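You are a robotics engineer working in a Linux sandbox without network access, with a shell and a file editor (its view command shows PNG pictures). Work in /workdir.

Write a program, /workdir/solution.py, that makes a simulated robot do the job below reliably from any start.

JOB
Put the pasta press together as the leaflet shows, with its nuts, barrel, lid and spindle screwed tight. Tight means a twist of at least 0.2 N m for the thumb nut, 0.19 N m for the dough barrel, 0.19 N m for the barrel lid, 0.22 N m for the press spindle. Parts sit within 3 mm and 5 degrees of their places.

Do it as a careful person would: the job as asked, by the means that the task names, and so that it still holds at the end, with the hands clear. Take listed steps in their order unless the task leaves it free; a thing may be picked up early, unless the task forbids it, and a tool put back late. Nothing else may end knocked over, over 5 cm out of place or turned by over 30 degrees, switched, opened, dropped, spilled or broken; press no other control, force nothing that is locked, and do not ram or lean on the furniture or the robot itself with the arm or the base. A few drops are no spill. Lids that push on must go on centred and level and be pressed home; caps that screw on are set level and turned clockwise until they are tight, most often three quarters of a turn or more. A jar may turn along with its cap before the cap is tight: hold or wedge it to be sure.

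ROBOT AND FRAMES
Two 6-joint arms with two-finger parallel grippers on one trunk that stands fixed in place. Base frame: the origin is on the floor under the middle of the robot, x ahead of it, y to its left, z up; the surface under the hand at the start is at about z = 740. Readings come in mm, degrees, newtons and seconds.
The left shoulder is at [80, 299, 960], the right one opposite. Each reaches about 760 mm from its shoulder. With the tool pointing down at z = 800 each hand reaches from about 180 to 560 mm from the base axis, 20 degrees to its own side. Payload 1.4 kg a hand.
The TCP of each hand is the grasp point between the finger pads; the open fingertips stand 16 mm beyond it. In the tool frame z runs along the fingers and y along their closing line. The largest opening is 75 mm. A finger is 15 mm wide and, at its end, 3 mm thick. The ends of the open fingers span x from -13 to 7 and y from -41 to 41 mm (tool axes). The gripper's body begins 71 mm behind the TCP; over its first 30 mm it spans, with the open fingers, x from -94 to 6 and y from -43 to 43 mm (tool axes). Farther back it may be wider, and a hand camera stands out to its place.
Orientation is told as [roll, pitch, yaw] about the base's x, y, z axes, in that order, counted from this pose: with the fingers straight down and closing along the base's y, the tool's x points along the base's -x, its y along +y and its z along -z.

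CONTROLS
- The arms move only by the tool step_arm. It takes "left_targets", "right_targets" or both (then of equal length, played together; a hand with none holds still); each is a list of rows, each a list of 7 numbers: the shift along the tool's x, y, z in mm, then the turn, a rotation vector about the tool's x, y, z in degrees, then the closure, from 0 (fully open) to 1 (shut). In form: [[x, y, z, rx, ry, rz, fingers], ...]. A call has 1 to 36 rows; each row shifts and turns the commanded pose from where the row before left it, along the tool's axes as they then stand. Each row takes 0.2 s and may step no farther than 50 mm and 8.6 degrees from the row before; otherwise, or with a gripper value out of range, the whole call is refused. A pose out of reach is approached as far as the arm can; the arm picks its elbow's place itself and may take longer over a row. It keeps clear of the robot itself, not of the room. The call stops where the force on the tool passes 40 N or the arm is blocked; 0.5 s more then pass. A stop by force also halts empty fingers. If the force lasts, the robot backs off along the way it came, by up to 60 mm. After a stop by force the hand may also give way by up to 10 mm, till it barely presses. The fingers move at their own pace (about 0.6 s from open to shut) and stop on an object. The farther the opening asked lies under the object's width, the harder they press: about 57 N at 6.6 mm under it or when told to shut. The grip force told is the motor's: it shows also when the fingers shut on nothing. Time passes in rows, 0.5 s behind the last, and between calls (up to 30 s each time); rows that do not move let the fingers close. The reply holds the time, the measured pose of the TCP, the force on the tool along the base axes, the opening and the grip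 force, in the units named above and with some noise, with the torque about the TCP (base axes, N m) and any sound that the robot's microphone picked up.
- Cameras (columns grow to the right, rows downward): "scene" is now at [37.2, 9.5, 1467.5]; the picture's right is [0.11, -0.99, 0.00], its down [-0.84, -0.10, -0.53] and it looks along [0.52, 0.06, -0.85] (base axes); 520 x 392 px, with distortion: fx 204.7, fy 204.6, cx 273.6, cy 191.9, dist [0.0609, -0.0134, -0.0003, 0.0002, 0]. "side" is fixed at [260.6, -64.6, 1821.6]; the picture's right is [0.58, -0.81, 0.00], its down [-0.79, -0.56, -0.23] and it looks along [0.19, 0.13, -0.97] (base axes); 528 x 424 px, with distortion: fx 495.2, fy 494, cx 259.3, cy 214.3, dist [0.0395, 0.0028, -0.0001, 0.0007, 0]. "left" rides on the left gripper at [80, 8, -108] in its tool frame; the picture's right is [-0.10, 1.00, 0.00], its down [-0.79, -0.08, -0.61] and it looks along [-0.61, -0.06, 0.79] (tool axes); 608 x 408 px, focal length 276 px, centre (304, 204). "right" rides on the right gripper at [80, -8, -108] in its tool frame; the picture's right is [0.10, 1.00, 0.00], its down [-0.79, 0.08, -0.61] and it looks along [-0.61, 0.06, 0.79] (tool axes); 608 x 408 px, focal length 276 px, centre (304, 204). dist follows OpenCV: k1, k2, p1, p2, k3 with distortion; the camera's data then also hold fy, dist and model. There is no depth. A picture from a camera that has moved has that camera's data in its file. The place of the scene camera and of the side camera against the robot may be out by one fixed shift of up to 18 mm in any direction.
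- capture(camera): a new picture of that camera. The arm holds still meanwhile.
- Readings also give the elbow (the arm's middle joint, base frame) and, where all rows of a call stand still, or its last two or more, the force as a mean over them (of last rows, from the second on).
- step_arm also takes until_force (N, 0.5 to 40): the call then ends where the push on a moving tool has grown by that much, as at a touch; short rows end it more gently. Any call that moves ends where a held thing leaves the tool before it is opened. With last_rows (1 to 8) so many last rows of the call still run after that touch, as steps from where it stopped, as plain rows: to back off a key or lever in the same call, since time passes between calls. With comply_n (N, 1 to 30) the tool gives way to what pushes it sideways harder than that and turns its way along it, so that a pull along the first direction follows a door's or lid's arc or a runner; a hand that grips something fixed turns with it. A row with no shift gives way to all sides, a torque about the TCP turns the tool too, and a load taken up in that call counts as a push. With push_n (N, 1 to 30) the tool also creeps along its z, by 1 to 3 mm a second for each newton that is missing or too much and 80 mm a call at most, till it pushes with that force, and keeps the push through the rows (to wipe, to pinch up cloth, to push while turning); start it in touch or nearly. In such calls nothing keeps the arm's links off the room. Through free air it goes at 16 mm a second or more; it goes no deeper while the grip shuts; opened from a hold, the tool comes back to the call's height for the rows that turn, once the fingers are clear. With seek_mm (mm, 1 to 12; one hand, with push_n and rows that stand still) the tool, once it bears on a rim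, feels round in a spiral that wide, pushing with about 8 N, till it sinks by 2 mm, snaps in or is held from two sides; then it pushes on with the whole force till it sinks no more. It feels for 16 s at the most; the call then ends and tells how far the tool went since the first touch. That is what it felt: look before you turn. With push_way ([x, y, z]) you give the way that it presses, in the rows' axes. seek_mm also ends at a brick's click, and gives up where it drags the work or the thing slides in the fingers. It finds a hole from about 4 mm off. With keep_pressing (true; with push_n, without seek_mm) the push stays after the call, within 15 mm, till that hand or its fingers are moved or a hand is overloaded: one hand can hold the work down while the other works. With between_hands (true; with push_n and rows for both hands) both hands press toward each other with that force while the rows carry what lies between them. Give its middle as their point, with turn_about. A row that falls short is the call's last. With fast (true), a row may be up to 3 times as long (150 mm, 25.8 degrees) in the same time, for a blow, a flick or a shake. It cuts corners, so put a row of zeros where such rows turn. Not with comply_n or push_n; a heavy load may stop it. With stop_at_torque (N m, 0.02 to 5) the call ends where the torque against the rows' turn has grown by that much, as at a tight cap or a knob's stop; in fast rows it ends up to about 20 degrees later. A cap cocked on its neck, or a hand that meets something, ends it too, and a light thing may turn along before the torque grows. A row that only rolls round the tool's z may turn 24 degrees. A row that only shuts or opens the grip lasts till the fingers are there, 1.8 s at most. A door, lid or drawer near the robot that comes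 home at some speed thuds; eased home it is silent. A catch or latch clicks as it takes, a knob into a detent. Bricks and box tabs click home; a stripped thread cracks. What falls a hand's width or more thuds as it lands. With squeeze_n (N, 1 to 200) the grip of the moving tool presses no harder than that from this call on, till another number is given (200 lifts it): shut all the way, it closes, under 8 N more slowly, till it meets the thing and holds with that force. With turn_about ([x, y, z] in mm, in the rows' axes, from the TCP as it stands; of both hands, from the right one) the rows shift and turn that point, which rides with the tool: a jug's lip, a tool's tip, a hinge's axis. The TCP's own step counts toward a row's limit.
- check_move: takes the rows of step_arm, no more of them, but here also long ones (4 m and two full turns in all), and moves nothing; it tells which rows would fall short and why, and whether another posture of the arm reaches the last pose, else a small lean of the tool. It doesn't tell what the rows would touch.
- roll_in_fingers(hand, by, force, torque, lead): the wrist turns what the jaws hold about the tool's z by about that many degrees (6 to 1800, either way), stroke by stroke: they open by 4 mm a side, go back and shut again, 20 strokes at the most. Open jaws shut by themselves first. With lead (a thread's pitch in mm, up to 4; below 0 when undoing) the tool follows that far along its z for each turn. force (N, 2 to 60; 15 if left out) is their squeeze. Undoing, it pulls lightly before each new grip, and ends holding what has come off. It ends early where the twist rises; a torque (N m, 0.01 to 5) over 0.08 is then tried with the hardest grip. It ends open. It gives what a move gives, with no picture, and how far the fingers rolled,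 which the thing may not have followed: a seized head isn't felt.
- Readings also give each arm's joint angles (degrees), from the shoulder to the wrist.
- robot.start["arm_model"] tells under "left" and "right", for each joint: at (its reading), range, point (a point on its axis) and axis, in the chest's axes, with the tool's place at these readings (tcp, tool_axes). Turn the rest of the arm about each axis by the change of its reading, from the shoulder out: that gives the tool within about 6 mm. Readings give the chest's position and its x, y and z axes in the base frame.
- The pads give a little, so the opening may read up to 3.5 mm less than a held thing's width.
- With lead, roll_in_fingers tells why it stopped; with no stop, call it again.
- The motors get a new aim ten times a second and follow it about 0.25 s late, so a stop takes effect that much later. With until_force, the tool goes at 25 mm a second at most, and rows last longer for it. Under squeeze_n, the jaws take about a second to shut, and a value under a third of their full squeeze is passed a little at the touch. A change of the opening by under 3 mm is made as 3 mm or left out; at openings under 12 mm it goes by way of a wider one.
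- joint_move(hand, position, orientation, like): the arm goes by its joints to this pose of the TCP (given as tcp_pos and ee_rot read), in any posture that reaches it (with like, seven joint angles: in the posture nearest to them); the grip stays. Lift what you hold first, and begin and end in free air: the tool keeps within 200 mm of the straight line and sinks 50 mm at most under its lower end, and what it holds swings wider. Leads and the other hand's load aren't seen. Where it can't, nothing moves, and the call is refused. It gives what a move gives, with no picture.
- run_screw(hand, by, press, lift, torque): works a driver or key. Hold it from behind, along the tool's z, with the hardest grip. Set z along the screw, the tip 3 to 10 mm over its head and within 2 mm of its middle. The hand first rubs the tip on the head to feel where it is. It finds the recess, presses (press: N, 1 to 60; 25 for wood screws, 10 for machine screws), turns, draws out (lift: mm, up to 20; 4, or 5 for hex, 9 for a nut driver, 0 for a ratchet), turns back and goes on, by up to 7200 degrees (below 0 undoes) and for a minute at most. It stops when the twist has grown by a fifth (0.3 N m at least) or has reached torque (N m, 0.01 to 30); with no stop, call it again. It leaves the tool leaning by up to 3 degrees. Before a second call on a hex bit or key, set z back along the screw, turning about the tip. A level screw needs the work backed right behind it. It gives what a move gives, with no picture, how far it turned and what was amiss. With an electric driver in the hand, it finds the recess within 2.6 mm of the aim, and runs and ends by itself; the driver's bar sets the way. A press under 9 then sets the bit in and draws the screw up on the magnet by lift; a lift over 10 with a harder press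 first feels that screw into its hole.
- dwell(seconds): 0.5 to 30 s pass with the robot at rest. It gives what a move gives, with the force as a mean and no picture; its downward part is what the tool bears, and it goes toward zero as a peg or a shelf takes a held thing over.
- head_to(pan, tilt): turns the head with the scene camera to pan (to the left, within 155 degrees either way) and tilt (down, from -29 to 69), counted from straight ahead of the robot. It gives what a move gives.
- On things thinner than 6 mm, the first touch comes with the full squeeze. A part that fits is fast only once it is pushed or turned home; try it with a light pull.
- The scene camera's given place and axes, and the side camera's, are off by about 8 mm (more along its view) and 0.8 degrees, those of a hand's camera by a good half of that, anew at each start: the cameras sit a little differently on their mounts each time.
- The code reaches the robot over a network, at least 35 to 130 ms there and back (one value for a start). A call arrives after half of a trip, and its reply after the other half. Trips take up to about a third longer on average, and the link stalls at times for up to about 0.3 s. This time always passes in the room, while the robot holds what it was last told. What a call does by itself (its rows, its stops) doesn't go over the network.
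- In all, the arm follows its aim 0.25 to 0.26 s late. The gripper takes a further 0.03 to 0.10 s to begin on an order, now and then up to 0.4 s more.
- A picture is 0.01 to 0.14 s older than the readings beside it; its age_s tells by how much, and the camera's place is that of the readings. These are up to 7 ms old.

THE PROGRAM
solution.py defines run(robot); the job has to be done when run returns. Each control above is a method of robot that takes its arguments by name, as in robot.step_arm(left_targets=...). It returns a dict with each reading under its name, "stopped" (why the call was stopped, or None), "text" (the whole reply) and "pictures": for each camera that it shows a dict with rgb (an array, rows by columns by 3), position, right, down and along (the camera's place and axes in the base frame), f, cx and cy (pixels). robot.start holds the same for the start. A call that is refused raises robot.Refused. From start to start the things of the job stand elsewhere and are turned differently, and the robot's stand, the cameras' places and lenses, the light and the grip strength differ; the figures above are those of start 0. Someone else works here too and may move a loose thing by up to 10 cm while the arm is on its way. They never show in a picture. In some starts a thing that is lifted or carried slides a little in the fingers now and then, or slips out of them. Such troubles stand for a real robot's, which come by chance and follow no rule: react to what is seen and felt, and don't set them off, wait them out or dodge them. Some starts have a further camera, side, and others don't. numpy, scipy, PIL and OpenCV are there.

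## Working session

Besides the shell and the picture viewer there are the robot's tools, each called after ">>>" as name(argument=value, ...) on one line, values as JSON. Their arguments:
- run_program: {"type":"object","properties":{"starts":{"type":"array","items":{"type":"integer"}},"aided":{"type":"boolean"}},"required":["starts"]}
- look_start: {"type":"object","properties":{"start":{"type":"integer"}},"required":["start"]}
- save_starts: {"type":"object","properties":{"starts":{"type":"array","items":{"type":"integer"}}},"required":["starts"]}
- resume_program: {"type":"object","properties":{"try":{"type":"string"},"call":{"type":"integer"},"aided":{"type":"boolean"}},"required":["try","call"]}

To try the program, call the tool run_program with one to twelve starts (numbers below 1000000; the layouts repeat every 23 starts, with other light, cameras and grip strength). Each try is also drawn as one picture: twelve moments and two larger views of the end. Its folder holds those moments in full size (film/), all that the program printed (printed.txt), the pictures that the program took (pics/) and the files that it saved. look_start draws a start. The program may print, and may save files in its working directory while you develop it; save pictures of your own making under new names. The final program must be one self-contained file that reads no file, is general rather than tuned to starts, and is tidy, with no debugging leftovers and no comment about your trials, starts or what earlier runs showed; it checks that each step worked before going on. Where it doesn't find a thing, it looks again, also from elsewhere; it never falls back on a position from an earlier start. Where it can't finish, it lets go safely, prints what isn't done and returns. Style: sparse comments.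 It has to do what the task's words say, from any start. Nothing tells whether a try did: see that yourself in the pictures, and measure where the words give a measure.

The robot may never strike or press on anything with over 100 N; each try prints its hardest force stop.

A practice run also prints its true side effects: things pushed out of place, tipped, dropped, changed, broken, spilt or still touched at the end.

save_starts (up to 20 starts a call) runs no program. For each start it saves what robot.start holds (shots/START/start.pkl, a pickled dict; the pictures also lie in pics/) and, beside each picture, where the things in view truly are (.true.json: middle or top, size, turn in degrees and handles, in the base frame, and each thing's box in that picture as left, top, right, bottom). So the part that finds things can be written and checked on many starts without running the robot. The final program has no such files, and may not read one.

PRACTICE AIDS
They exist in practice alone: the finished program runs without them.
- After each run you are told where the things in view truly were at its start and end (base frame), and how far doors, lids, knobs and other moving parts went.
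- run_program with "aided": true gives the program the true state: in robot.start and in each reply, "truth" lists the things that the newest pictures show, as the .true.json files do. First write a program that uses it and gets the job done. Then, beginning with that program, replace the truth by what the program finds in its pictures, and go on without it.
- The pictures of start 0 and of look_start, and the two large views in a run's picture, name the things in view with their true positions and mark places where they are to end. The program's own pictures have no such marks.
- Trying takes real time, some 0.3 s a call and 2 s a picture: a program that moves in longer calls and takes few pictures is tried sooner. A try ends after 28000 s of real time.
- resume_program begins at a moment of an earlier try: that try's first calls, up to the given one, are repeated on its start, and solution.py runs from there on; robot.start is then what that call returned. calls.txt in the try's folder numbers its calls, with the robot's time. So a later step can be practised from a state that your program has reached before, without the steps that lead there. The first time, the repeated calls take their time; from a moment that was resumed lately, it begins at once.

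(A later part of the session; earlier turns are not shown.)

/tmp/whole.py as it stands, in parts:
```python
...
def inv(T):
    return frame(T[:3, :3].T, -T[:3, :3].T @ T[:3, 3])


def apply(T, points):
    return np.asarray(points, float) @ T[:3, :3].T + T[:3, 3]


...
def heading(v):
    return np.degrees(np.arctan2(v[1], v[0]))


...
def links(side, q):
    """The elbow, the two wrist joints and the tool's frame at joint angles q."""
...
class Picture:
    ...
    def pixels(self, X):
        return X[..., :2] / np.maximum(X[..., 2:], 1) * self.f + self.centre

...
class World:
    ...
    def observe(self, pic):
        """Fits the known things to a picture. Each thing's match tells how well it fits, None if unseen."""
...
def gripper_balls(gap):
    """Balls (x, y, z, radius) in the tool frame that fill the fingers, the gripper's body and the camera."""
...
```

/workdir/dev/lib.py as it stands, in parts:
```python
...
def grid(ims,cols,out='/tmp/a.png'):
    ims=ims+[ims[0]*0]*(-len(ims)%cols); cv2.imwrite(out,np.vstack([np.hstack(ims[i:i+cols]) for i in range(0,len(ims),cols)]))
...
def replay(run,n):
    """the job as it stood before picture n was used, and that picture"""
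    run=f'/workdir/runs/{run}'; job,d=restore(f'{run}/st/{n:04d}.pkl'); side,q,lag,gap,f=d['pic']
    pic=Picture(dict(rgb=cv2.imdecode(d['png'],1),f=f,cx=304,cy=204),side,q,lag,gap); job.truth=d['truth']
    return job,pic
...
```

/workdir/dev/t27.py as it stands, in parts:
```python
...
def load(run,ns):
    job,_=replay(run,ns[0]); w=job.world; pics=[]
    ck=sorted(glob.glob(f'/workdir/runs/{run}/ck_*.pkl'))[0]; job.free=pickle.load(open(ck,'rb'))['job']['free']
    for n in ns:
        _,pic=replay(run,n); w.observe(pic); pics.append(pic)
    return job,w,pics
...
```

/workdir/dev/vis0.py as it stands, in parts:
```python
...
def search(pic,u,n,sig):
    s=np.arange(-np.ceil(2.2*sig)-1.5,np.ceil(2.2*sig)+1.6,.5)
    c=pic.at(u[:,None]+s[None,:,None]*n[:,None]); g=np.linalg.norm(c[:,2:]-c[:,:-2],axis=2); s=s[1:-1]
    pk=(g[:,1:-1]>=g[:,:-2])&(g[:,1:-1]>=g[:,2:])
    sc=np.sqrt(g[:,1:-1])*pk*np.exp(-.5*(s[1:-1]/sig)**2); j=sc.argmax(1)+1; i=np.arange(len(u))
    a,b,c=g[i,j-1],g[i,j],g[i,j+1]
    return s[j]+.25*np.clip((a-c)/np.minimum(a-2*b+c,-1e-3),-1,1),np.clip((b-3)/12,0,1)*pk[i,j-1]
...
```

```bash
cd /workdir/runs; for s in 92 93 94 95 96 97 98; do echo == $s; sed -n '/CASE/,$p' 036_start$s/out.txt | grep "LIES\|SETBACK\|spots\|best pose\|examined\|RIGHTING\|INVERT\|toppling\|inverting\|gap\|set down\| held\|SOUND\| take " | sed 's/hold=Hold([^)]*)//g; s/array//g; s/\(\.[0-9]\)[0-9]\{4,\}/\1/g' | cut -c1-210; done
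```

```text
== 92
113s #54 take leg pinch at [-1.98  0.31  6.94] lean [ 0.05  0.04 -0.19]
115s #55 gap 20.5 56.2
116s #57 held 0.97 [32.63  0.08 39.  ] [0.07 3.54 0.03] 20.5 truth (476,-94 z35-95 yaw-3 tilt0)
123s #59 held 0.92 [32.65  0.   38.91] [0.26 3.77 0.04] 20.5 truth (385,-330 z29-62 yaw179 tilt86)
126s #61 set down [ 398.57 -303.31  763.8 ] 90.13
130s #65 LIES [([403.0, -51.0, 770.0], 0, -82), ([661.0, 99.0, 770.0], 0, 109), ([380.0, -325.0, 750.0], 90, -7)]
130s #65 LIES [([403.0, -51.0, 770.0], 0, -82), ([661.0, 99.0, 770.0], 0, 109), ([380.0, -325.0, 750.0], 90, -7)]
130s #65 SETBACK test
147s #73 spots [] [(0.37, ([ 378., -326.])), (0.22, ([ 710., -120.])), (0.22, ([712., -92.])), (0.21, ([712., -22.]))]
161s #79 best pose [(0, -54), (90, 35)]
161s #79 examined leg [0.66 0.77 0.73 0.64 0.78 0.73] [ 390.32 -326.6   750.61] 90.04 
161s #79 RIGHTING leg 0.91 right Grip(yaw=0, tilt=56, ) Grip(yaw=-19.4, tilt=56, ) (([ 440., -350.,  740.]), 0.0)
174s #87 take leg pinch at [-0.29 -0.09 11.17] lean [ 0.06 -0.16  1.06]
176s #88 gap 20.8 57.1
177s #90 held 0.74 [37.4   0.17 36.11] [ 0.49 -0.13 -0.72] 20.8 truth (379,-325 z33-61 yaw-5 tilt90)
183s #92 held 0.93 [37.37  0.1  36.4 ] [ 0.62 -0.97 -0.79] 20.8 truth (424,-346 z24-84 yaw-36 tilt180)
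186s #94 set down [ 436.23 -346.84  740.99] 0.94
== 93
112s #54 take nut pinch at [-1.95  0.14  6.08] lean [0.42 0.26 0.08]
114s #55 gap 25.8 56.0
115s #57 held 0.83 [ 7.66  0.16 15.62] [ 0.07 -0.3  -0.07] 25.8 truth (434,-360 z36-50 yaw115 tilt0)
121s #59 held 0.84 [ 7.48  0.06 15.93] [ 0.12 -0.22 -0.08] 25.8 truth (346,-397 z32-69 yaw-9 tilt90)
124s #61 set down [ 350.67 -385.66  766.39] 90.36
128s #65 toppling the nut is not where it was
128s #65 LIES [([324.0, -301.0, 747.0], 0, 99), ([336.0, -392.0, 753.0], 90, -10), ([452.0, -411.0, 747.0], 0, 102)]
128s #65 LIES [([324.0, -301.0, 747.0], 0, 99), ([336.0, -392.0, 753.0], 90, -10), ([452.0, -411.0, 747.0], 0, 102)]
128s #65 SETBACK test
146s #73 spots [] [(0.35, ([ 338., -392.])), (0.19, ([ 530., -638.])), (0.19, ([ 730., -250.])), (0.18, ([ 730., -298.]))]
161s #79 best pose [(0, 6), (90, 63), (180, -9)]
161s #79 examined nut [0.93 0.85 0.93 0.95 0.89 0.93] [ 339.13 -390.16  752.78] 88.59 
161s #79 RIGHTING nut 1.33 right Grip(yaw=0, tilt=45, ) Grip(yaw=15.5, tilt=45, ) (([ 395., -350.,  740.]), 0.0)
185s #96 take nut pinch at [-3.77 -0.15 15.2 ] lean [ 0.29  0.03 -1.54]
186s #97 gap 0.0 43.2
186s #97 SETBACK the nut is not between the fingers
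210s #107 spots [(0.58, ([ 362., -335.,  740.])), (0.57, ([ 363., -336.,  740.]))] [(0.35, ([ 360., -338.])), (0.2, ([ 812., -378.])), (0.15, ([ 732., -322.])), (0.15, ([ 532., -646.]))]
226s #113 best pose [(0, 67), (90, -5), (180, 89)]
226s #113 examined nut [0.83 0.88 0.92 0.82 0.9  0.92] [ 362.85 -335.84  746.65] 178.32 
226s #113 RIGHTING nut 9.24 right Grip(yaw=330, tilt=-135, ) Grip(yaw=180, tilt=-135, ) (([ 331.5 , -461.06,  753.3 ]), 90.0)
242s #124 take nut pinch at [-0.98 -0.49  7.73] lean [ 0.04 -0.01 -0.07]
244s #125 gap 25.8 55.6
245s #127 held 0.83 [-2.36  0.19  6.42] [-1.12 -0.74  1.1 ] 25.8 truth (359,-337 z37-51 yaw-173 tilt180)
252s #129 held 0.75 [-2.35  0.18  6.58] [-1.13 -0.47  1.12] 25.8 truth (332,-458 z21-56 yaw-30 tilt90)
263s #138 set down [ 332.09 -462.3   763.01] 89.88
266s #142 SETBACK the nut is not where it was
289s #151 spots [(0.6, ([ 342., -430.,  740.])), (0.6, ([ 343., -430.,  740.]))] [(0.35, ([ 342., -430.])), (0.19, ([ 530., -648.])), (0.17, ([ 156., -324.])), (0.1, ([ 646., -690.]))]
305s #157 best pose [(0, 77), (90, -17), (180, 107)]
305s #157 examined nut [0.86 0.92 0.89 0.85 0.93 0.87] [ 343.53 -430.07  746.56] 178.37 
305s #157 RIGHTING nut 8.65 right Grip(yaw=105, tilt=142, ) Grip(yaw=0, tilt=142, ) (([ 306.22, -493.11,  753.3 ]), 90.0)
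320s #164 take nut pinch at [-0.7  -0.11  6.26] lean [ 0.54 -0.24 -0.65]
321s #165 gap 25.0 56.4
322s #167 held 0.86 [0.33 0.06 4.54] [ 0.59 -2.27  0.49] 25.0 truth (339,-431 z34-48 yaw77 tilt179)
327s #169 held 0.89 [0.49 0.04 4.77] [ 0.31 -2.01  0.24] 25.0 truth (298,-503 z22-51 yaw115 tilt95)
330s #171 set down [ 304.74 -495.63  754.2 ] 90.13
334s #175 RIGHTING nut 6.05 right Grip(yaw=0, tilt=80, ) Grip(yaw=0, tilt=80, ) (([ 293.5 , -523.94,  753.3 ]), 90.0)
353s #189 take nut pinch at [-1.43 -0.52  6.82] lean [ 0.38 -0.12 -0.25]
354s #190 gap 25.8 56.7
356s #192 held 0.9 [11.63 -0.02  9.66] [ 0.05  0.4  -0.28] 25.8 truth (305,-504 z31-64 yaw170 tilt90)
358s #194 held 0.95 [11.32 -0.01 10.12] [ 0.08  0.59 -0.39] 25.8 truth (287,-532 z21-55 yaw154 tilt89)
361s #196 set down [ 291.74 -522.69  752.15] 90.51
365s #200 RIGHTING nut 1.35 right Grip(yaw=0, tilt=51, ) Grip(yaw=-70.7, tilt=51, ) (([ 305., -560.,  740.]), 0.0)
374s #208 take nut pinch at [-0.88  0.38  7.99] lean [ 0.38 -0.29 -0.28]
375s #209 gap 25.8 56.5
377s #211 held 0.74 [ 9.54  0.21 16.96] [ 0.18  0.13 -0.22] 25.8 truth (284,-529 z30-64 yaw149 tilt90)
382s #213 held 0.74 [ 9.48  0.19 16.85] [ 0.29 -0.04 -0.34] 25.8 truth (301,-560 z23-38 yaw-89 tilt1)
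385s #215 set down [ 301.64 -560.09  739.56] 0.56
== 94
199s #102 take nut pinch at [-0.41  0.84  7.89] lean [-0.04 -0.59  0.62]
200s #103 gap 25.4 53.2
202s #105 held 0.85 [ 8.86  0.41 17.45] [-0.   -1.05 -0.01] 25.4 truth (680,-298 z30-45 yaw45 tilt1)
209s #107 held 0.74 [ 8.73  0.35 17.71] [-0.   -0.42 -0.02] 25.4 truth (389,-414 z19-56 yaw-10 tilt90)
212s #109 set down [ 396.48 -403.22  762.33] 90.07
216s #113 LIES [([618.0, -321.0, 747.0], 0, 115), ([484.0, -408.0, 747.0], 0, -177), ([385.0, -412.0, 753.0], 90, -10)]
216s #113 INVERT (2.9, Grip(yaw=0, tilt=135, ), ([ 365., -440.,  757.]))
222s #115 SETBACK the nut is not where it was
222s #115 LIES [([618.0, -321.0, 747.0], 0, 115), ([484.0, -408.0, 747.0], 0, -177), ([385.0, -412.0, 753.0], 90, -10)]
222s #115 SETBACK test
239s #123 spots [] [(0.37, ([ 390., -410.])), (0.18, ([ 722., -214.])), (0.17, ([ 726., -326.])), (0.16, ([ 722., -156.]))]
254s #129 best pose [(0, -18), (90, 42), (180, -31)]
254s #129 examined nut [0.87 0.8  0.82 0.86 0.78 0.82] [ 393.07 -409.18  752.92] 89.04 
254s #129 RIGHTING nut 1.37 right Grip(yaw=0, tilt=45, ) Grip(yaw=0.3, tilt=45, ) (([ 380., -440.,  740.]), 0.0)
278s #146 take nut pinch at [-1.67 -1.57 15.92] lean [-1.41  0.29 -0.86]
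280s #147 gap 0.0 39.0
280s #147 SETBACK the nut is not between the fingers
299s #156 spots [(0.13, ([ 408., -380.,  740.]))] [(0.39, ([ 414., -378.])), (0.2, ([ 720., -124.])), (0.18, ([ 722., -228.])), (0.18, ([ 722., -268.]))]
306s #160 best pose [(0, -9), (90, 16), (180, -11)]
306s #160 examined nut [0.79 0.7  0.78 0.7 ] [ 415.92 -376.45  752.12] 89.48 
306s #160 RIGHTING nut 5.19 right Grip(yaw=0, tilt=80, ) Grip(yaw=0, tilt=80, ) (([ 351.22, -418.11,  753.3 ]), 90.0)
330s #174 take nut pinch at [ 0.7  -7.76  6.65] lean [ 0.69 -0.84 -0.31]
331s #175 gap 25.2 53.4
333s #177 held 0.77 [14.19 -0.05  9.01] [-0.04  0.15  0.22] 25.2 truth (411,-373 z32-62 yaw55 tilt90)
336s #179 held 0.84 [12.98  0.22 10.58] [-0.26  3.04  0.58] 25.2 truth (344,-428 z24-53 yaw-9 tilt90)
339s #181 set down [ 348.72 -417.6   751.5 ] 90.4
344s #185 RIGHTING nut 1.29 right Grip(yaw=0, tilt=51, ) Grip(yaw=-2.9, tilt=51, ) (([ 395., -470.,  740.]), 0.0)
352s #192 take nut pinch at [-1.33 -0.56  7.84] lean [-0.29  0.02 -0.46]
354s #193 gap 25.8 53.4
355s #195 held 0.74 [ 9.5  -0.2  16.68] [ 0.16 -0.44 -0.2 ] 25.8 truth (337,-425 z31-65 yaw-12 tilt90)
361s #197 held 0.7 [ 9.47 -0.28 16.47] [ 0.3  -0.96 -0.38] 25.8 truth (383,-473 z26-41 yaw15 tilt0)
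367s #200 set down [ 392.24 -468.11  740.36] 1.22
== 95
114s #57 take die pinch at [-0.13 -0.36  7.71] lean [0.04 0.17 0.1 ]
116s #58 gap 42.1 50.2
118s #60 held 0.93 [13.76 -0.02 21.25] [-0.29  0.15 -0.12] 42.1 truth (512,128 z31-49 yaw-72 tilt0)
124s #62 held 0.96 [13.83 -0.02 21.15] [-0.19  0.55 -0.14] 42.1 truth (428,174 z28-89 yaw131 tilt90)
127s #64 set down [429.49 182.13 774.9 ] 89.29
131s #68 toppling the die is not where it was
131s #68 LIES [([397.0, 158.0, 749.0], 180, 23)]
131s #68 LIES [([397.0, 158.0, 749.0], 180, 23)]
131s #68 SETBACK test
160s #81 spots [(0.54, ([391., 162., 740.])), (0.53, ([391., 162., 740.]))] [(0.38, ([386., 174.])), (0.15, ([362., 326.])), (0.14, ([320., -90.])), (0.14, ([422., 326.]))]
173s #87 best pose [(0, 195), (90, -8)]
173s #87 examined die [0.92 0.93 0.9  0.92 0.93 0.91] [391.3  161.87 748.85] 0.01 
== 96
119s #58 take die pinch at [-0.71  0.87  6.96] lean [ 0.08  0.59 -0.71]
121s #59 gap 42.4 55.8
123s #61 held 0.87 [13.05 -0.08 20.92] [ 0.01  0.14 -0.05] 42.4 truth (272,55 z35-53 yaw101 tilt0)
132s #64 held 0.86 [13.04 -0.02 20.83] [ 0.09 -0.08 -0.06] 42.4 truth (304,96 z22-69 yaw-179 tilt89)
136s #66 set down [300.99  91.51 761.91] 89.3
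140s #70 toppling the die is not where it was
140s #70 LIES [([298.0, 98.0, 762.0], 90, 167)]
152s #74 spots [(0.15, ([290.,  93., 740.]))] [(0.42, ([296., 100.])), (0.2, ([714.,  84.])), (0.19, ([716.,  34.])), (0.15, ([438., 504.]))]
167s #80 best pose [(0, -60), (90, 133)]
167s #80 examined die [0.82 0.93 0.87 0.84 0.91 0.88] [290.93 102.53 761.29] 90.41 
167s #80 INVERT (3.0, Grip(yaw=0, tilt=145, ), ([200. ,  70. , 760.5]))
191s #92 take die pinch at [-0.91  0.47  7.26] lean [-0.04  0.19  0.68]
193s #93 gap 42.4 56.5
194s #95 held 1.0 [1.43 0.03 5.2 ] [-0.11  0.04 -0.08] 42.4 truth (297,98 z23-84 yaw167 tilt90)
201s #97 held 0.92 [1.62 0.03 5.07] [-0.19  0.14 -0.14] 42.4 truth (207,65 z23-42 yaw34 tilt179)
204s #99 set down [199.07  71.37 761.41] 179.93
208s #103 LIES [([207.0, 65.0, 749.0], 180, 34)]
208s #103 SETBACK test
223s #111 spots [(0.39, ([199.,  70., 740.]))] [(0.19, ([226.,  62.])), (0.11, ([ 234., -272.])), (0.11, ([146., 214.])), (0.1, ([144., 152.]))]
230s #113 examined die [] [199.32  69.99 748.75] 0.0 
239s #116 best pose [(0, 45), (90, 12)]
239s #116 examined die [0.88 0.88] [199.43  69.38 748.73] 0.0 
== 97
116s #55 take barrel pinch at [-0.96 -0.6   7.42] lean [0.07 0.08 0.17]
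118s #56 gap 57.2 59.0
119s #58 held 0.95 [40.86 -0.1  48.94] [ 0.08  1.74 -0.08] 57.2 truth (532,225 z36-114 yaw-5 tilt1)
126s #60 held 0.91 [40.17 -0.25 49.04] [ 0.32 -0.08 -0.12] 57.2 truth (380,249 z35-100 yaw147 tilt88)
129s #62 set down [370.   209.57 781.49] 90.66
133s #66 toppling the barrel is not where it was
133s #66 LIES [([380.0, 227.0, 769.0], 90, 170)]
133s #66 LIES [([380.0, 227.0, 769.0], 90, 170)]
133s #66 SETBACK test
152s #74 spots [(0.25, ([ 532., -153.,  740.]))] [(0.28, ([380., 254.])), (0.27, ([416., 232.])), (0.27, ([368., 196.])), (0.12, ([ 712., -230.]))]
167s #80 best pose [(0, -17), (90, 178), (180, 65)]
167s #80 examined barrel [0.84 0.66 0.64 0.82 0.75 0.64] [375.67 227.75 770.6 ] 90.45 
167s #80 RIGHTING barrel 0.5 left Grip(yaw=0, tilt=56, ) Grip(yaw=-11.0, tilt=56, ) (([470., 220., 740.]), 0.0)
186s #90 take barrel pinch at [-1.44  0.14  7.43] lean [ 0.86 -0.23 -0.44]
188s #91 gap 57.2 59.0
189s #93 held 0.75 [40.05 -0.35 38.1 ] [-0.43  0.13  0.64] 57.2 truth (379,227 z27-100 yaw170 tilt90)
195s #95 held 0.83 [38.17 -0.4  39.58] [-0.52 -3.66  0.65] 57.2 truth (471,217 z24-102 yaw-28 tilt179)
200s #98 set down [471.51 218.44 743.92] 0.39
== 98
120s #59 take barrel pinch at [-0.74 -0.15  6.25] lean [ 0.01 -0.05  0.09]
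122s #60 gap 56.5 57.8
124s #62 held 0.92 [40.36 -0.15 47.44] [-0.01 -0.06  0.01] 56.5 truth (607,14 z34-112 yaw-60 tilt0)
131s #64 held 0.91 [40.22 -0.21 47.65] [ 0.14  0.01 -0.14] 56.5 truth (308,41 z16-96 yaw-10 tilt90)
134s #66 set down [307.93   2.86 770.02] 89.8
138s #70 LIES [([311.0, 41.0, 769.0], 90, -10)]
138s #70 INVERT (1.3, Grip(yaw=0, tilt=145, ), ([275.,  25., 820.]))
161s #82 take barrel pinch at [-0.34  0.16  7.05] lean [ 0.09 -0.35 -0.34]
162s #83 gap 57.1 57.9
164s #85 held 0.97 [11.78 -0.   -9.5 ] [0.01 0.1  0.01] 57.1 truth (316,45 z26-107 yaw-9 tilt89)
171s #87 held 0.85 [11.95 -0.04 -9.2 ] [-0.   -0.06  0.03] 57.1 truth (268,25 z24-102 yaw170 tilt179)
174s #89 set down [270.78  23.26 820.24] 178.52
178s #93 LIES [([266.0, 23.0, 778.0], 180, 169)]
178s #93 SETBACK test
194s #101 spots [(0.52, ([267.,  18., 740.])), (0.51, ([268.,  18., 740.])), (0, ([298., 291., 740.]))] [(0.33, ([250., 112.])), (0.27, ([292.,  68.])), (0.19, ([246.,  -4.])), (0.16, ([326., 356.]))]
205s #107 best pose [(0, 136), (90, 69), (180, 400)]
205s #107 examined barrel [0.96 0.88 0.98 0.96 0.88 0.98] [269.34  22.   778.38] 179.74 
205s #107 RIGHTING barrel 7.04 left Grip(yaw=75, tilt=-125, ) Grip(yaw=180, tilt=-125, ) (([324.25,  88.34, 768.7 ]), 90.0)
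234s #119 take barrel pinch at [-0.4  -0.74  6.79] lean [-0.02 -0.14 -0.39]
236s #120 gap 57.4 58.2
237s #122 held 0.95 [-21.89   0.22  -8.13] [ 0.07  0.45 -0.09] 57.4 truth (270,20 z38-116 yaw170 tilt179)
245s #124 held 0.95 [-22.34   0.15  -7.67] [ 0.05  1.   -0.05] 57.4 truth (297,58 z12-90 yaw-31 tilt90)
248s #126 set down [321.53  89.79 769.41] 89.3
252s #130 RIGHTING barrel 1.41 right Grip(yaw=180, tilt=-51, ) Grip(yaw=309.6, tilt=-51, ) (([275.,  40., 740.]), 0.0)
270s #139 take barrel pinch at [-1.85 -0.78  6.65] lean [-0.09  0.25  0.32]
272s #140 gap 57.1 58.3
274s #142 held 0.85 [-42.61  -0.14  38.75] [-0.02 -0.64 -0.03] 57.1 truth (298,62 z25-105 yaw-30 tilt90)
280s #144 held 0.88 [-42.94  -0.12  38.97] [ 0.03 -0.48  0.02] 57.1 truth (269,42 z25-102 yaw-112 tilt0)
284s #147 set down [272.3   39.07 741.31] 0.6
```

```bash
cd /workdir/runs; for s in 99 100 101 102 103; do echo == $s; sed -n '/CASE/,$p' 036_start$s/out.txt | grep "LIES\|SETBACK\|spots\|best pose\|examined\|RIGHTING\|INVERT\|toppling\|inverting\|SOUND\|send stopped" | sed 's/hold=Hold([^)]*)//g; s/array//g; s/\(\.[0-9]\)[0-9]\{4,\}/\1/g' | cut -c1-330 | head -12; done; grep -A22 "#79 RIGHTING" 036_start93/out.txt | cut -c1-150; grep "#96 \|#95 " 036_start93/calls.txt | cut -c1-300; cd ../dev; cat zoom.py
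```

```text
== 99
136s #67 LIES [([211.0, -12.0, 762.0], 90, 70)]
136s #67 LIES [([211.0, -12.0, 762.0], 90, 70)]
136s #67 SETBACK test
155s #74 send stopped ["right hand out of reach, approached as far as the arm can: row 33 (row 33: the arm would meet the robot's body; short by 6.0 mm and 3.0 degrees)"] [ 2.4  1.  -0.1] [ 0.06 -0.04  0.06]
157s #76 send stopped ["right hand out of reach, approached as far as the arm can: row 1 (row 1: the arm would meet the robot's body; short by 3.0 mm and 3.0 degrees)"] [2.5 4.8 2.3] [-0.06  0.01  0.13]
158s #77 SETBACK the right arm was stopped: out of reach
179s #84 send stopped ["right hand out of reach, approached as far as the arm can: row 33 (row 33: the arm would meet the robot's body; short by 5.0 mm and 3.0 degrees)"] [ 1.  -0.6 -0.3] [0.06 0.11 0.1 ]
180s #86 send stopped ["right hand out of reach, approached as far as the arm can: row 1 (row 1: the arm would meet the robot's body; short by 4.0 mm and 4.0 degrees)"] [0.9 1.1 0.3] [0.03 0.07 0.02]
181s #87 SETBACK the right arm was stopped: out of reach
184s #89 send stopped ["right hand out of reach, approached as far as the arm can: row 5 (row 5: the arm would meet the robot's body; short by 12.0 mm and 2.0 degrees)"] [-0.5 -0.9 -4.8] [ 0.1  -0.1  -0.07]
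204s #96 send stopped ["right hand out of reach, approached as far as the arm can: row 33 (row 33: the arm would meet the robot's body; short by 5.0 mm and 2.0 degrees)"] [1.9 0.9 0.6] [0.1  0.06 0.09]
206s #98 send stopped ["right hand out of reach, approached as far as the arm can: row 1 (row 1: the arm would meet the robot's body; short by 4.0 mm and 4.0 degrees)"] [0.6 1.1 0.3] [0.   0.04 0.04]
== 100
129s #67 toppling the lid is not where it was
129s #67 LIES [([460.0, 386.0, 768.0], 90, 170)]
129s #67 LIES [([460.0, 386.0, 768.0], 90, 170)]
129s #67 SETBACK test
142s #75 spots [] [(0.33, ([466., 388.])), (0.11, ([506., 246.])), (0.07, ([194., 138.])), (0.07, ([440.,  90.]))]
155s #81 best pose [(0, -63), (90, 254), (180, -68)]
155s #81 examined lid [0.92 0.93 0.97 0.94 0.92 0.98] [458.53 388.49 768.08] 90.09 
155s #81 RIGHTING lid 1.74 left Grip(yaw=0, tilt=51, ) Grip(yaw=7.9, tilt=51, ) (([455., 355., 740.]), 0.0)
== 101
130s #67 LIES [([394.0, 331.0, 769.0], 90, 9)]
130s #67 INVERT (inf, Grip(yaw=180, tilt=-125, ), ([365., 355., 764.]))
130s #67 LIES [([394.0, 331.0, 769.0], 90, 9)]
130s #67 SETBACK test
148s #75 spots [(0.16, ([404., 320., 740.]))] [(0.37, ([400., 336.])), (0.2, ([710.,  72.])), (0.16, ([386., 218.])), (0.14, ([712., -66.]))]
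161s #81 best pose [(0, -83), (90, 203), (180, -40)]
161s #81 examined lid [0.88 0.91 0.87 0.89 0.92 0.88] [391.67 335.47 768.77] 89.67 
161s #81 RIGHTING lid 1.57 left Grip(yaw=0, tilt=51, ) Grip(yaw=0.6, tilt=51, ) (([440., 385., 740.]), 0.0)
== 102
140s #71 toppling the spindle is not where it was
140s #71 LIES [([486.0, -336.0, 753.0], 90, 169)]
140s #71 LIES [([486.0, -336.0, 753.0], 90, 169)]
140s #71 SETBACK test
157s #79 spots [(0.22, ([ 456., -342.,  740.])), (0.21, ([ 569., -103.,  740.])), (0.2, ([707.,  -7., 740.]))] [(0.45, ([ 478., -342.])), (0.25, ([ 504., -576.])), (0.2, ([ 584., -466.])), (0.2, ([ 750., -104.]))]
169s #85 best pose [(0, -17), (90, 38)]
169s #85 examined spindle [0.83 0.79 0.78 0.82 0.8  0.78] [ 485.7  -334.4   753.04] 90.42 
169s #85 RIGHTING spindle 0.78 right Grip(yaw=0, tilt=56, ) Grip(yaw=-17.0, tilt=56, ) (([ 455., -335.,  740.]), 0.0)
== 103
138s #68 LIES [([310.0, 79.0, 762.0], 90, 151)]
138s #68 INVERT (1.3, Grip(yaw=180, tilt=-125, ), ([335. ,  55. , 783.3]))
173s #89 LIES [([337.0, 62.0, 761.0], 180, -3)]
173s #89 SETBACK test
190s #97 spots [(0.54, ([332.,  43., 740.])), (0.48, ([342.,  47., 740.]))] [(0.2, ([326.,  70.])), (0.19, ([718.,  64.])), (0.16, ([ 148., -334.])), (0.15, ([344.,  22.]))]
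205s #103 best pose [(0, -32), (90, -25), (126, 33)]
205s #103 examined piston [0.47 0.52 0.16 0.23 0.55 0.16] [338.64  39.07 759.32] 122.82 
223s #109 best pose [(0, -29), (90, -16), (126, 12)]
223s #109 examined piston [0.51 0.22 0.21 0.54 0.22 0.22] [343.52  49.26 758.65] 129.43 
231s #111 spots [(0.52, ([332.,  43., 740.])), (0.42, ([342.,  47., 740.])), (0.4, ([348.,  59., 740.]))] [(0.25, ([322.,  64.])), (0.19, ([718.,  64.])), (0.16, ([ 148., -336.])), (0.16, ([352.,  34.]))]
240s #115 best pose [(0, -5), (90, 0), (126, -2)]
240s #115 examined piston [0.48 0.64 0.36 0.66] [756.16  35.59 759.68] 92.29 
161s #79 RIGHTING nut 1.33 right Grip(yaw=0, tilt=45, hold=Hold(pinch=13.5, width=26.6, opening=48, wall=0, short=0)) Grip(yaw=15.511056119495283, til
170s #81 look leg:0.93 leg:0.95 plate:1.00 nut:0.89 nut:0.98 nut:0.97 holder:0.85
172s #83 look leg:0.94 leg:0.81 plate:1.00 nut:0.90 nut:0.95 nut:0.97 holder:0.86
172s #83 settle [ 1.65 -0.42 -0.6   0.41 -0.14  0.17]
174s #84 settle [ 2.    4.03 -7.37 -0.1  -0.26  0.82]
175s #85 settle [ 0.37  3.66 -8.74 -0.54 -0.21  1.55]
176s #86 settle [ 0.55  3.6  -8.63 -0.5  -0.04  1.35]
177s #87 settle [ 0.4   3.59 -8.68 -0.52 -0.04  1.47]
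178s #89 look leg:0.99 nut:0.88 nut:0.93 nut:0.94 holder:0.75
178s #89 settle [ 0.41  3.63 -8.28 -0.32 -0.06  1.46]
179s #90 settle [ 0.74  3.77 -7.8  -0.28 -0.03  1.44]
180s #91 settle [ 0.74  3.67 -7.8  -0.28 -0.04  1.44]
181s #92 settle [ 0.64  3.67 -7.8  -0.28 -0.04  1.44]
182s #93 settle [ 0.64  3.67 -7.8  -0.28 -0.04  1.44]
183s #94 settle [ 0.63  3.67 -7.81 -0.29 -0.03  1.54]
184s #95 settle [ 0.63  3.67 -7.81 -0.29 -0.03  1.54]
185s #96 take nut pinch at [-3.77 -0.15 15.2 ] lean [ 0.29  0.03 -1.54]
186s #97 gap 0.0 43.2
186s #97 SETBACK the nut is not between the fingers
196s #102 look base:0.93 dish:0.98 leg:0.97 leg:0.91 plate:0.92 nut:0.00 nut:0.98 nut:0.86 barrel:0.88 piston:0.90 holder:0.97
201s #104 look base:0.95 leg:1.00 leg:0.98 leg:0.95 nut:0.93 spindle:0.93 holder:0.95
210s #107 look base:0.91 leg:0.93 leg:0.90 leg:0.94 plate:0.92 nut:0.99 spindle:0.86
210s #107 spots [(0.58, array([ 362., -335.,  740.])), (0.57, array([ 363., -336.,  740.]))] [(0.35, array([ 360., -338.])), (0.2, array([ 812., -378.
"""zoom.py kind run:n ... : raw and overlaid crops round the nearest thing of that kind"""
from lib import *
kind=sys.argv[1]; ims=[]
for a in sys.argv[2:]:
    run,n=a.split(':'); job,pic=replay(run,int(n)); w=job.world
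    if job.busy and job.busy.kind==kind and kind in ("die","spindle"): w.loosen(job.busy,[.7,.7,.7,1,1,3]); w.find_heading(pic,job.busy)
    w.observe(pic)
    fr={t:A for t,A in w.scene(pic).items() if t.kind==kind}
    t=min(fr,key=lambda t:norm(fr[t][:3,3]-apply(inv(pic.on_tool),[0,0,7])))
    c=pic.pixels(apply(fr[t],[0,0,t.shape.height/2])); r=int(1.5*max(t.shape.radius,t.shape.height/2)*pic.f/fr[t][2,3])+4
    sc=300/(2*r); M=np.array([[sc,0,150-sc*c[0]],[0,sc,150-sc*c[1]]])
    raw=cv2.warpAffine(np.uint8(pic.image[:,:,::-1]),M,(300,300),flags=cv2.INTER_CUBIC); im=raw.copy()
    for _,X,u,nn,_s in w.outlines(pic,[t],w.x):
        e,wt=pic.edge_offsets(u,nn,1)
        for p,ee,ww in zip(u,e,wt): cv2.circle(im,tuple(int(v) for v in M@np.r_[p,1]),2,(0,255,0) if abs(ee)<1 and ww>.6 else (255,255,0) if abs(ee)<1 and ww>0 else (255,0,255),-1)
    cv2.putText(im,f'{a} {t.match or 0:.2f}',(3,14),0,.45,(0,0,255),1)
    ims.append(np.vstack([raw,im]))
grid(ims,min(len(ims),5))
```

```bash
cd /workdir/dev; cat > crop.py <<'E'
"""crop.py run:n:x:y:z:r ... : raw crops round a point"""
from lib import *
ims=[]
for a in sys.argv[1:]:
    run,n,*v=a.split(':'); x,y,z,r=map(float,v); job,pic=replay(run,int(n)); w=job.world; w.observe(pic)
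    X=apply(inv(pic.camera),[x,y,z]); c=pic.pixels(X); sc=150/(r*pic.f/X[2]); M=np.array([[sc,0,150-sc*c[0]],[0,sc,150-sc*c[1]]])
    im=cv2.warpAffine(np.uint8(pic.image[:,:,::-1]),M,(300,300),flags=cv2.INTER_CUBIC); cv2.putText(im,f'{run} {n}',(3,14),0,.45,(0,0,255),1); ims.append(im)
grid(ims,min(len(ims),5))
E
R=036_start; ls ../runs/${R}96/st ../runs/${R}97/st ../runs/${R}92/st ../runs/${R}95/st| tr '\n' ' '; python crop.py ${R}95:83:391:162:749:40 ${R}95:85:391:162:749:40 ${R}95:87:391:162:749:40 ${R}95:52:511:127:749:40 ${R}96:95:291:102:785:40 ${R}96:76:291:102:761:40 ${R}96:78:291:102:761:40 ${R}96:80:291:102:761:40 ${R}92:75:390:-326:750:45 ${R}92:98:436:-347:790:40 ${R}97:76:376:228:770:65 ${R}97:78:376:228:770:65 ${R}97:80:376:228:770:65 ${R}97:102:471:218:780:65 ${R}98:105:269:22:780:65 2>&1 | tail -1
```

```text
../runs/036_start92/st: 0049.pkl 0051.pkl 0054.pkl 0057.pkl 0059.pkl 0065.pkl 0069.pkl 0071.pkl 0073.pkl 0075.pkl 0077.pkl 0079.pkl 0081.pkl 0083.pkl 0087.pkl 0090.pkl 0092.pkl 0098.pkl  ../runs/036_start95/st: 0051.pkl 0053.pkl 0057.pkl 0060.pkl 0062.pkl 0068.pkl 0075.pkl 0079.pkl 0081.pkl 0083.pkl 0085.pkl 0087.pkl  ../runs/036_start96/st: 0051.pkl 0053.pkl 0058.pkl 0061.pkl 0064.pkl 0070.pkl 0072.pkl 0074.pkl 0076.pkl 0078.pkl 0080.pkl 0085.pkl 0087.pkl 0090.pkl 0095.pkl 0097.pkl 0103.pkl 0107.pkl 0109.pkl 0111.pkl 0116.pkl  ../runs/036_start97/st: 0051.pkl 0053.pkl 0055.pkl 0058.pkl 0060.pkl 0066.pkl 0070.pkl 0072.pkl 0074.pkl 0076.pkl 0078.pkl 0080.pkl 0082.pkl 0084.pkl 0090.pkl 0093.pkl 0095.pkl 0102.pkl FileNotFoundError: [Errno 2] No such file or directory: '/workdir/runs/036_start95/st/0052.pkl'
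```

View /tmp/a.png

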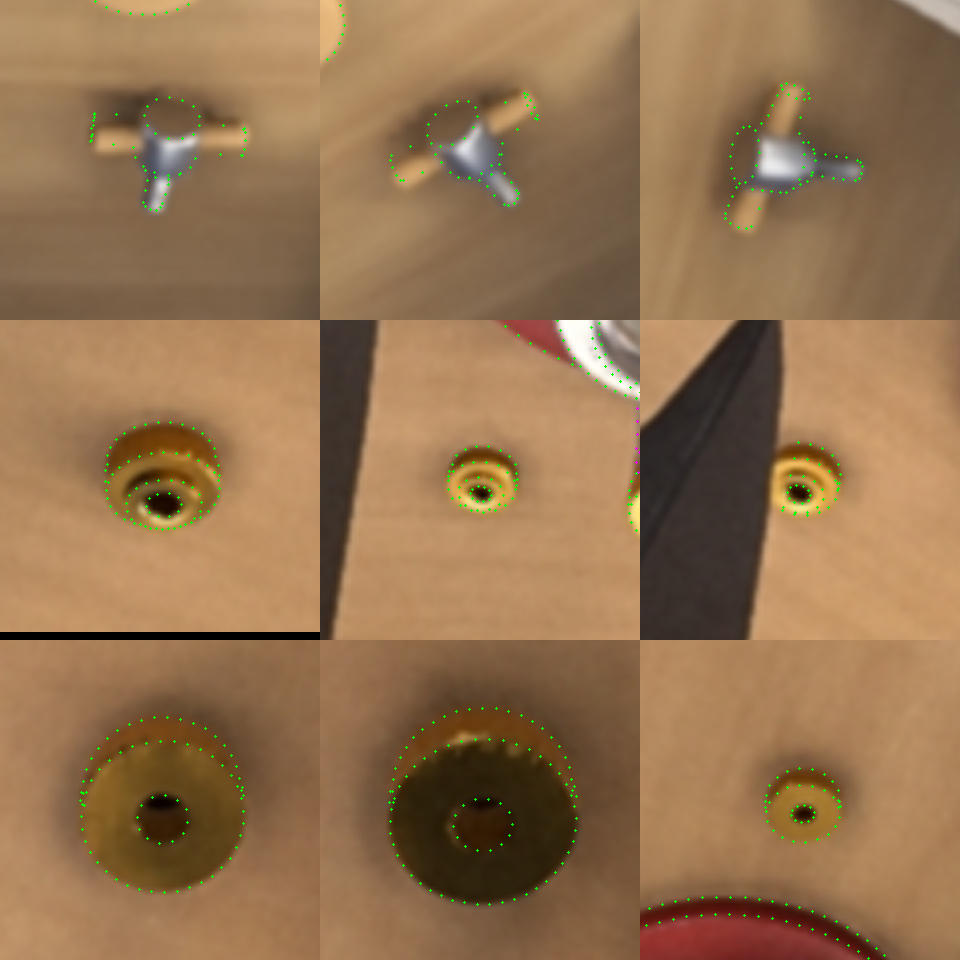

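```bash
cd /workdir/dev; R=036_start; python crop.py ${R}95:83:391:162:749:40 ${R}95:85:391:162:749:40 ${R}95:87:391:162:749:40 ${R}95:53:505:131:749:40 ${R}96:95:291:102:785:40 ${R}96:76:291:102:761:40 ${R}96:78:291:102:761:40 ${R}96:80:291:102:761:40 ${R}92:75:390:-326:750:45 ${R}92:98:436:-347:790:40 ${R}97:76:376:228:770:65 ${R}97:78:376:228:770:65 ${R}97:80:376:228:770:65 ${R}97:102:471:218:780:65 ${R}98:105:269:22:780:65 2>&1 | tail -1
```

```text
(no output)
```

View /tmp/a.png

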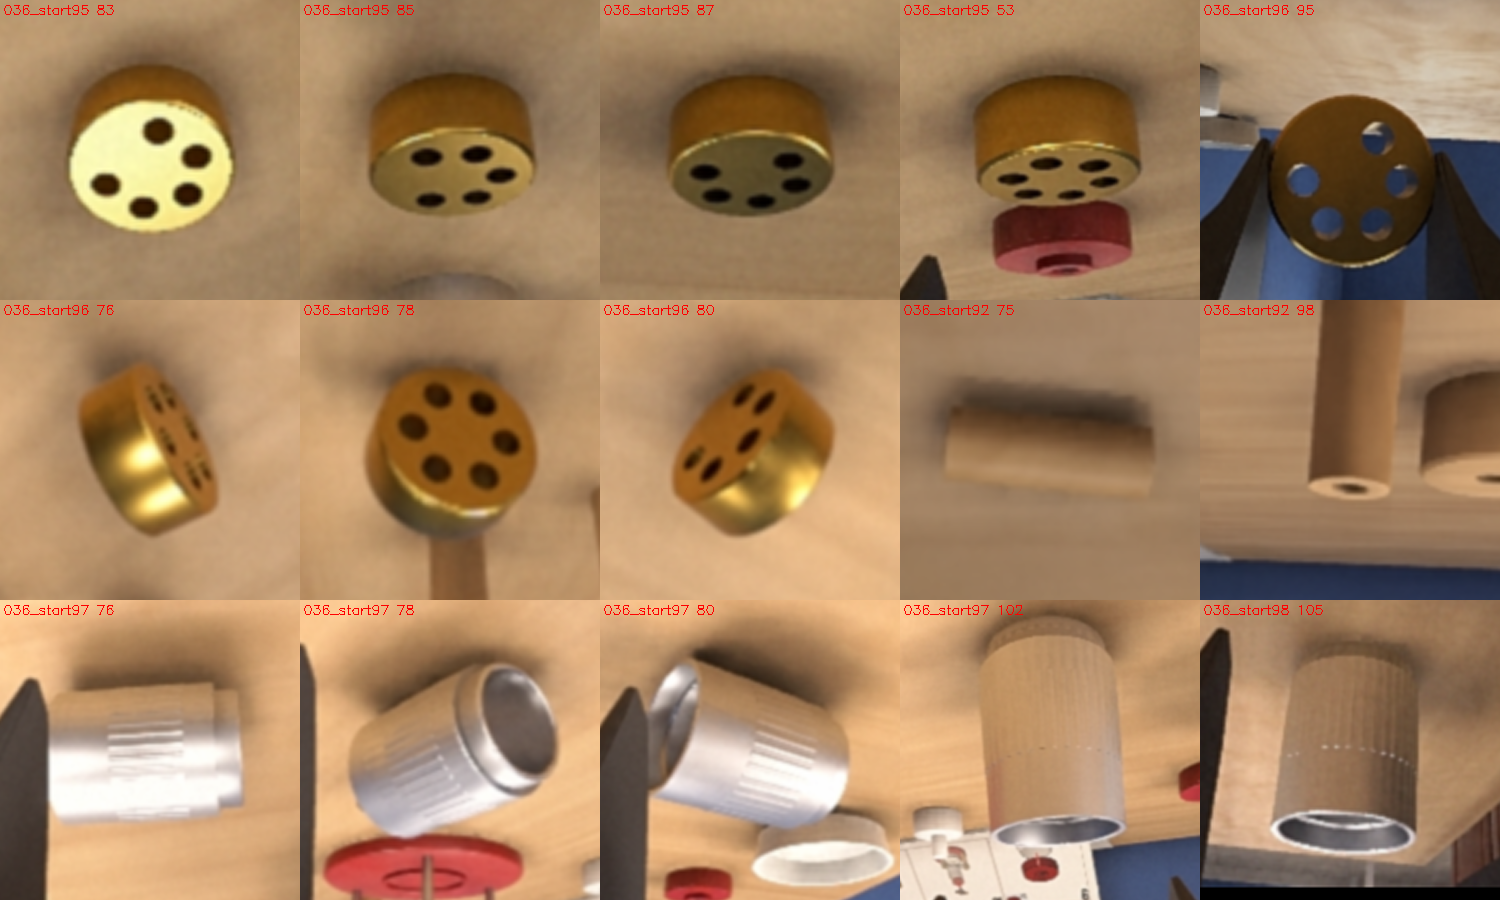

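```bash
cd /workdir/dev; cat > t30.py <<'E'
from lib import *
import re
seen_=set()
for d in sorted(glob.glob('/workdir/runs/03[3456]*')):
    try: S=pickle.load(open(d+'/sends.pkl','rb'))
    except Exception: continue
    for l in open(d+'/out.txt'):
        if "robot's body" in l or 'other arm' in l or 'would meet' in l:
            n=int(l.split()[1][1:]); s=[s for s in S if s[2]>=n][0]; q=s[6]; el,w1,w2,T=links(s[1],q)
            key=(d,tuple((T[:3,3]/30).round()))
            if key in seen_: continue
            seen_.add(key); B=gripper_balls(75); P=apply(T,B[:,:3]); i=np.argmin(P[:,0]-B[:,3])
            print(d[-12:],n,s[1],'q',q.round(),'tcp',T[:3,3].round(),'yaw',round(heading(-T[:,0])),'w1',w1.round(),'w2',w2.round(),'nearest ball',P[i].round(),B[i,3],re.search(r'would meet[^;]*',l).group(0)[11:])
E
python t30.py
```

```text
s/034_start0 133 1 q [-52.  31. 108.  38.  -5. -42.] tcp [261.  20. 798.] yaw -9 w1 [ 286.   15. 1041.] w2 [288.  12. 967.] nearest ball [173.  18. 906.] 25.0 the robot's body
/034_start12 69 1 q [-51.  30. 111.  38.  -3. -35.] tcp [249.  40. 795.] yaw -16 w1 [ 282.   26. 1037.] w2 [283.  25. 963.] nearest ball [166.  45. 907.] 25.0 the robot's body
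/035_start54 114 1 q [-50.  28. 112.  34.  -1. -28.] tcp [259.  38. 797.] yaw -22 w1 [ 283.   35. 1041.] w2 [287.  30. 967.] nearest ball [175.  59. 907.] 25.0 the robot's body
036_start103 120 -1 q [33. 30. 60. 84. -3. -1.] tcp [ 374.  -89. 1010.] yaw 33 w1 [ 392.  -88. 1254.] w2 [ 399.  -83. 1180.] nearest ball [ 295. -131. 1117.] 25.0 the other arm
036_start103 125 -1 q [29. 44. 36. 80. -2.  0.] tcp [ 470.  -63. 1012.] yaw 29 w1 [ 438.  -88. 1253.] w2 [ 460.  -76. 1183.] nearest ball [ 368. -109. 1096.] 25.0 the other arm
/036_start99 74 -1 q [77.  9. 97. 72. -1. 77.] tcp [ 87.  15. 971.] yaw 0 w1 [ 132.    6. 1211.] w2 [ 133.    9. 1137.] nearest ball [  12.   -3. 1088.] 25.0 the robot's body
/036_start99 76 -1 q [77.  9. 97. 72. -1. 78.] tcp [ 87.  16. 972.] yaw -1 w1 [ 132.    6. 1211.] w2 [ 132.    9. 1137.] nearest ball [  12.   -1. 1088.] 25.0 the robot's body
/036_start99 89 -1 q [77.  9. 85. 84. -1. 78.] tcp [  87.   13. 1023.] yaw -1 w1 [ 130.    2. 1263.] w2 [ 131.    5. 1189.] nearest ball [  11.   -5. 1139.] 25.0 the robot's body
```

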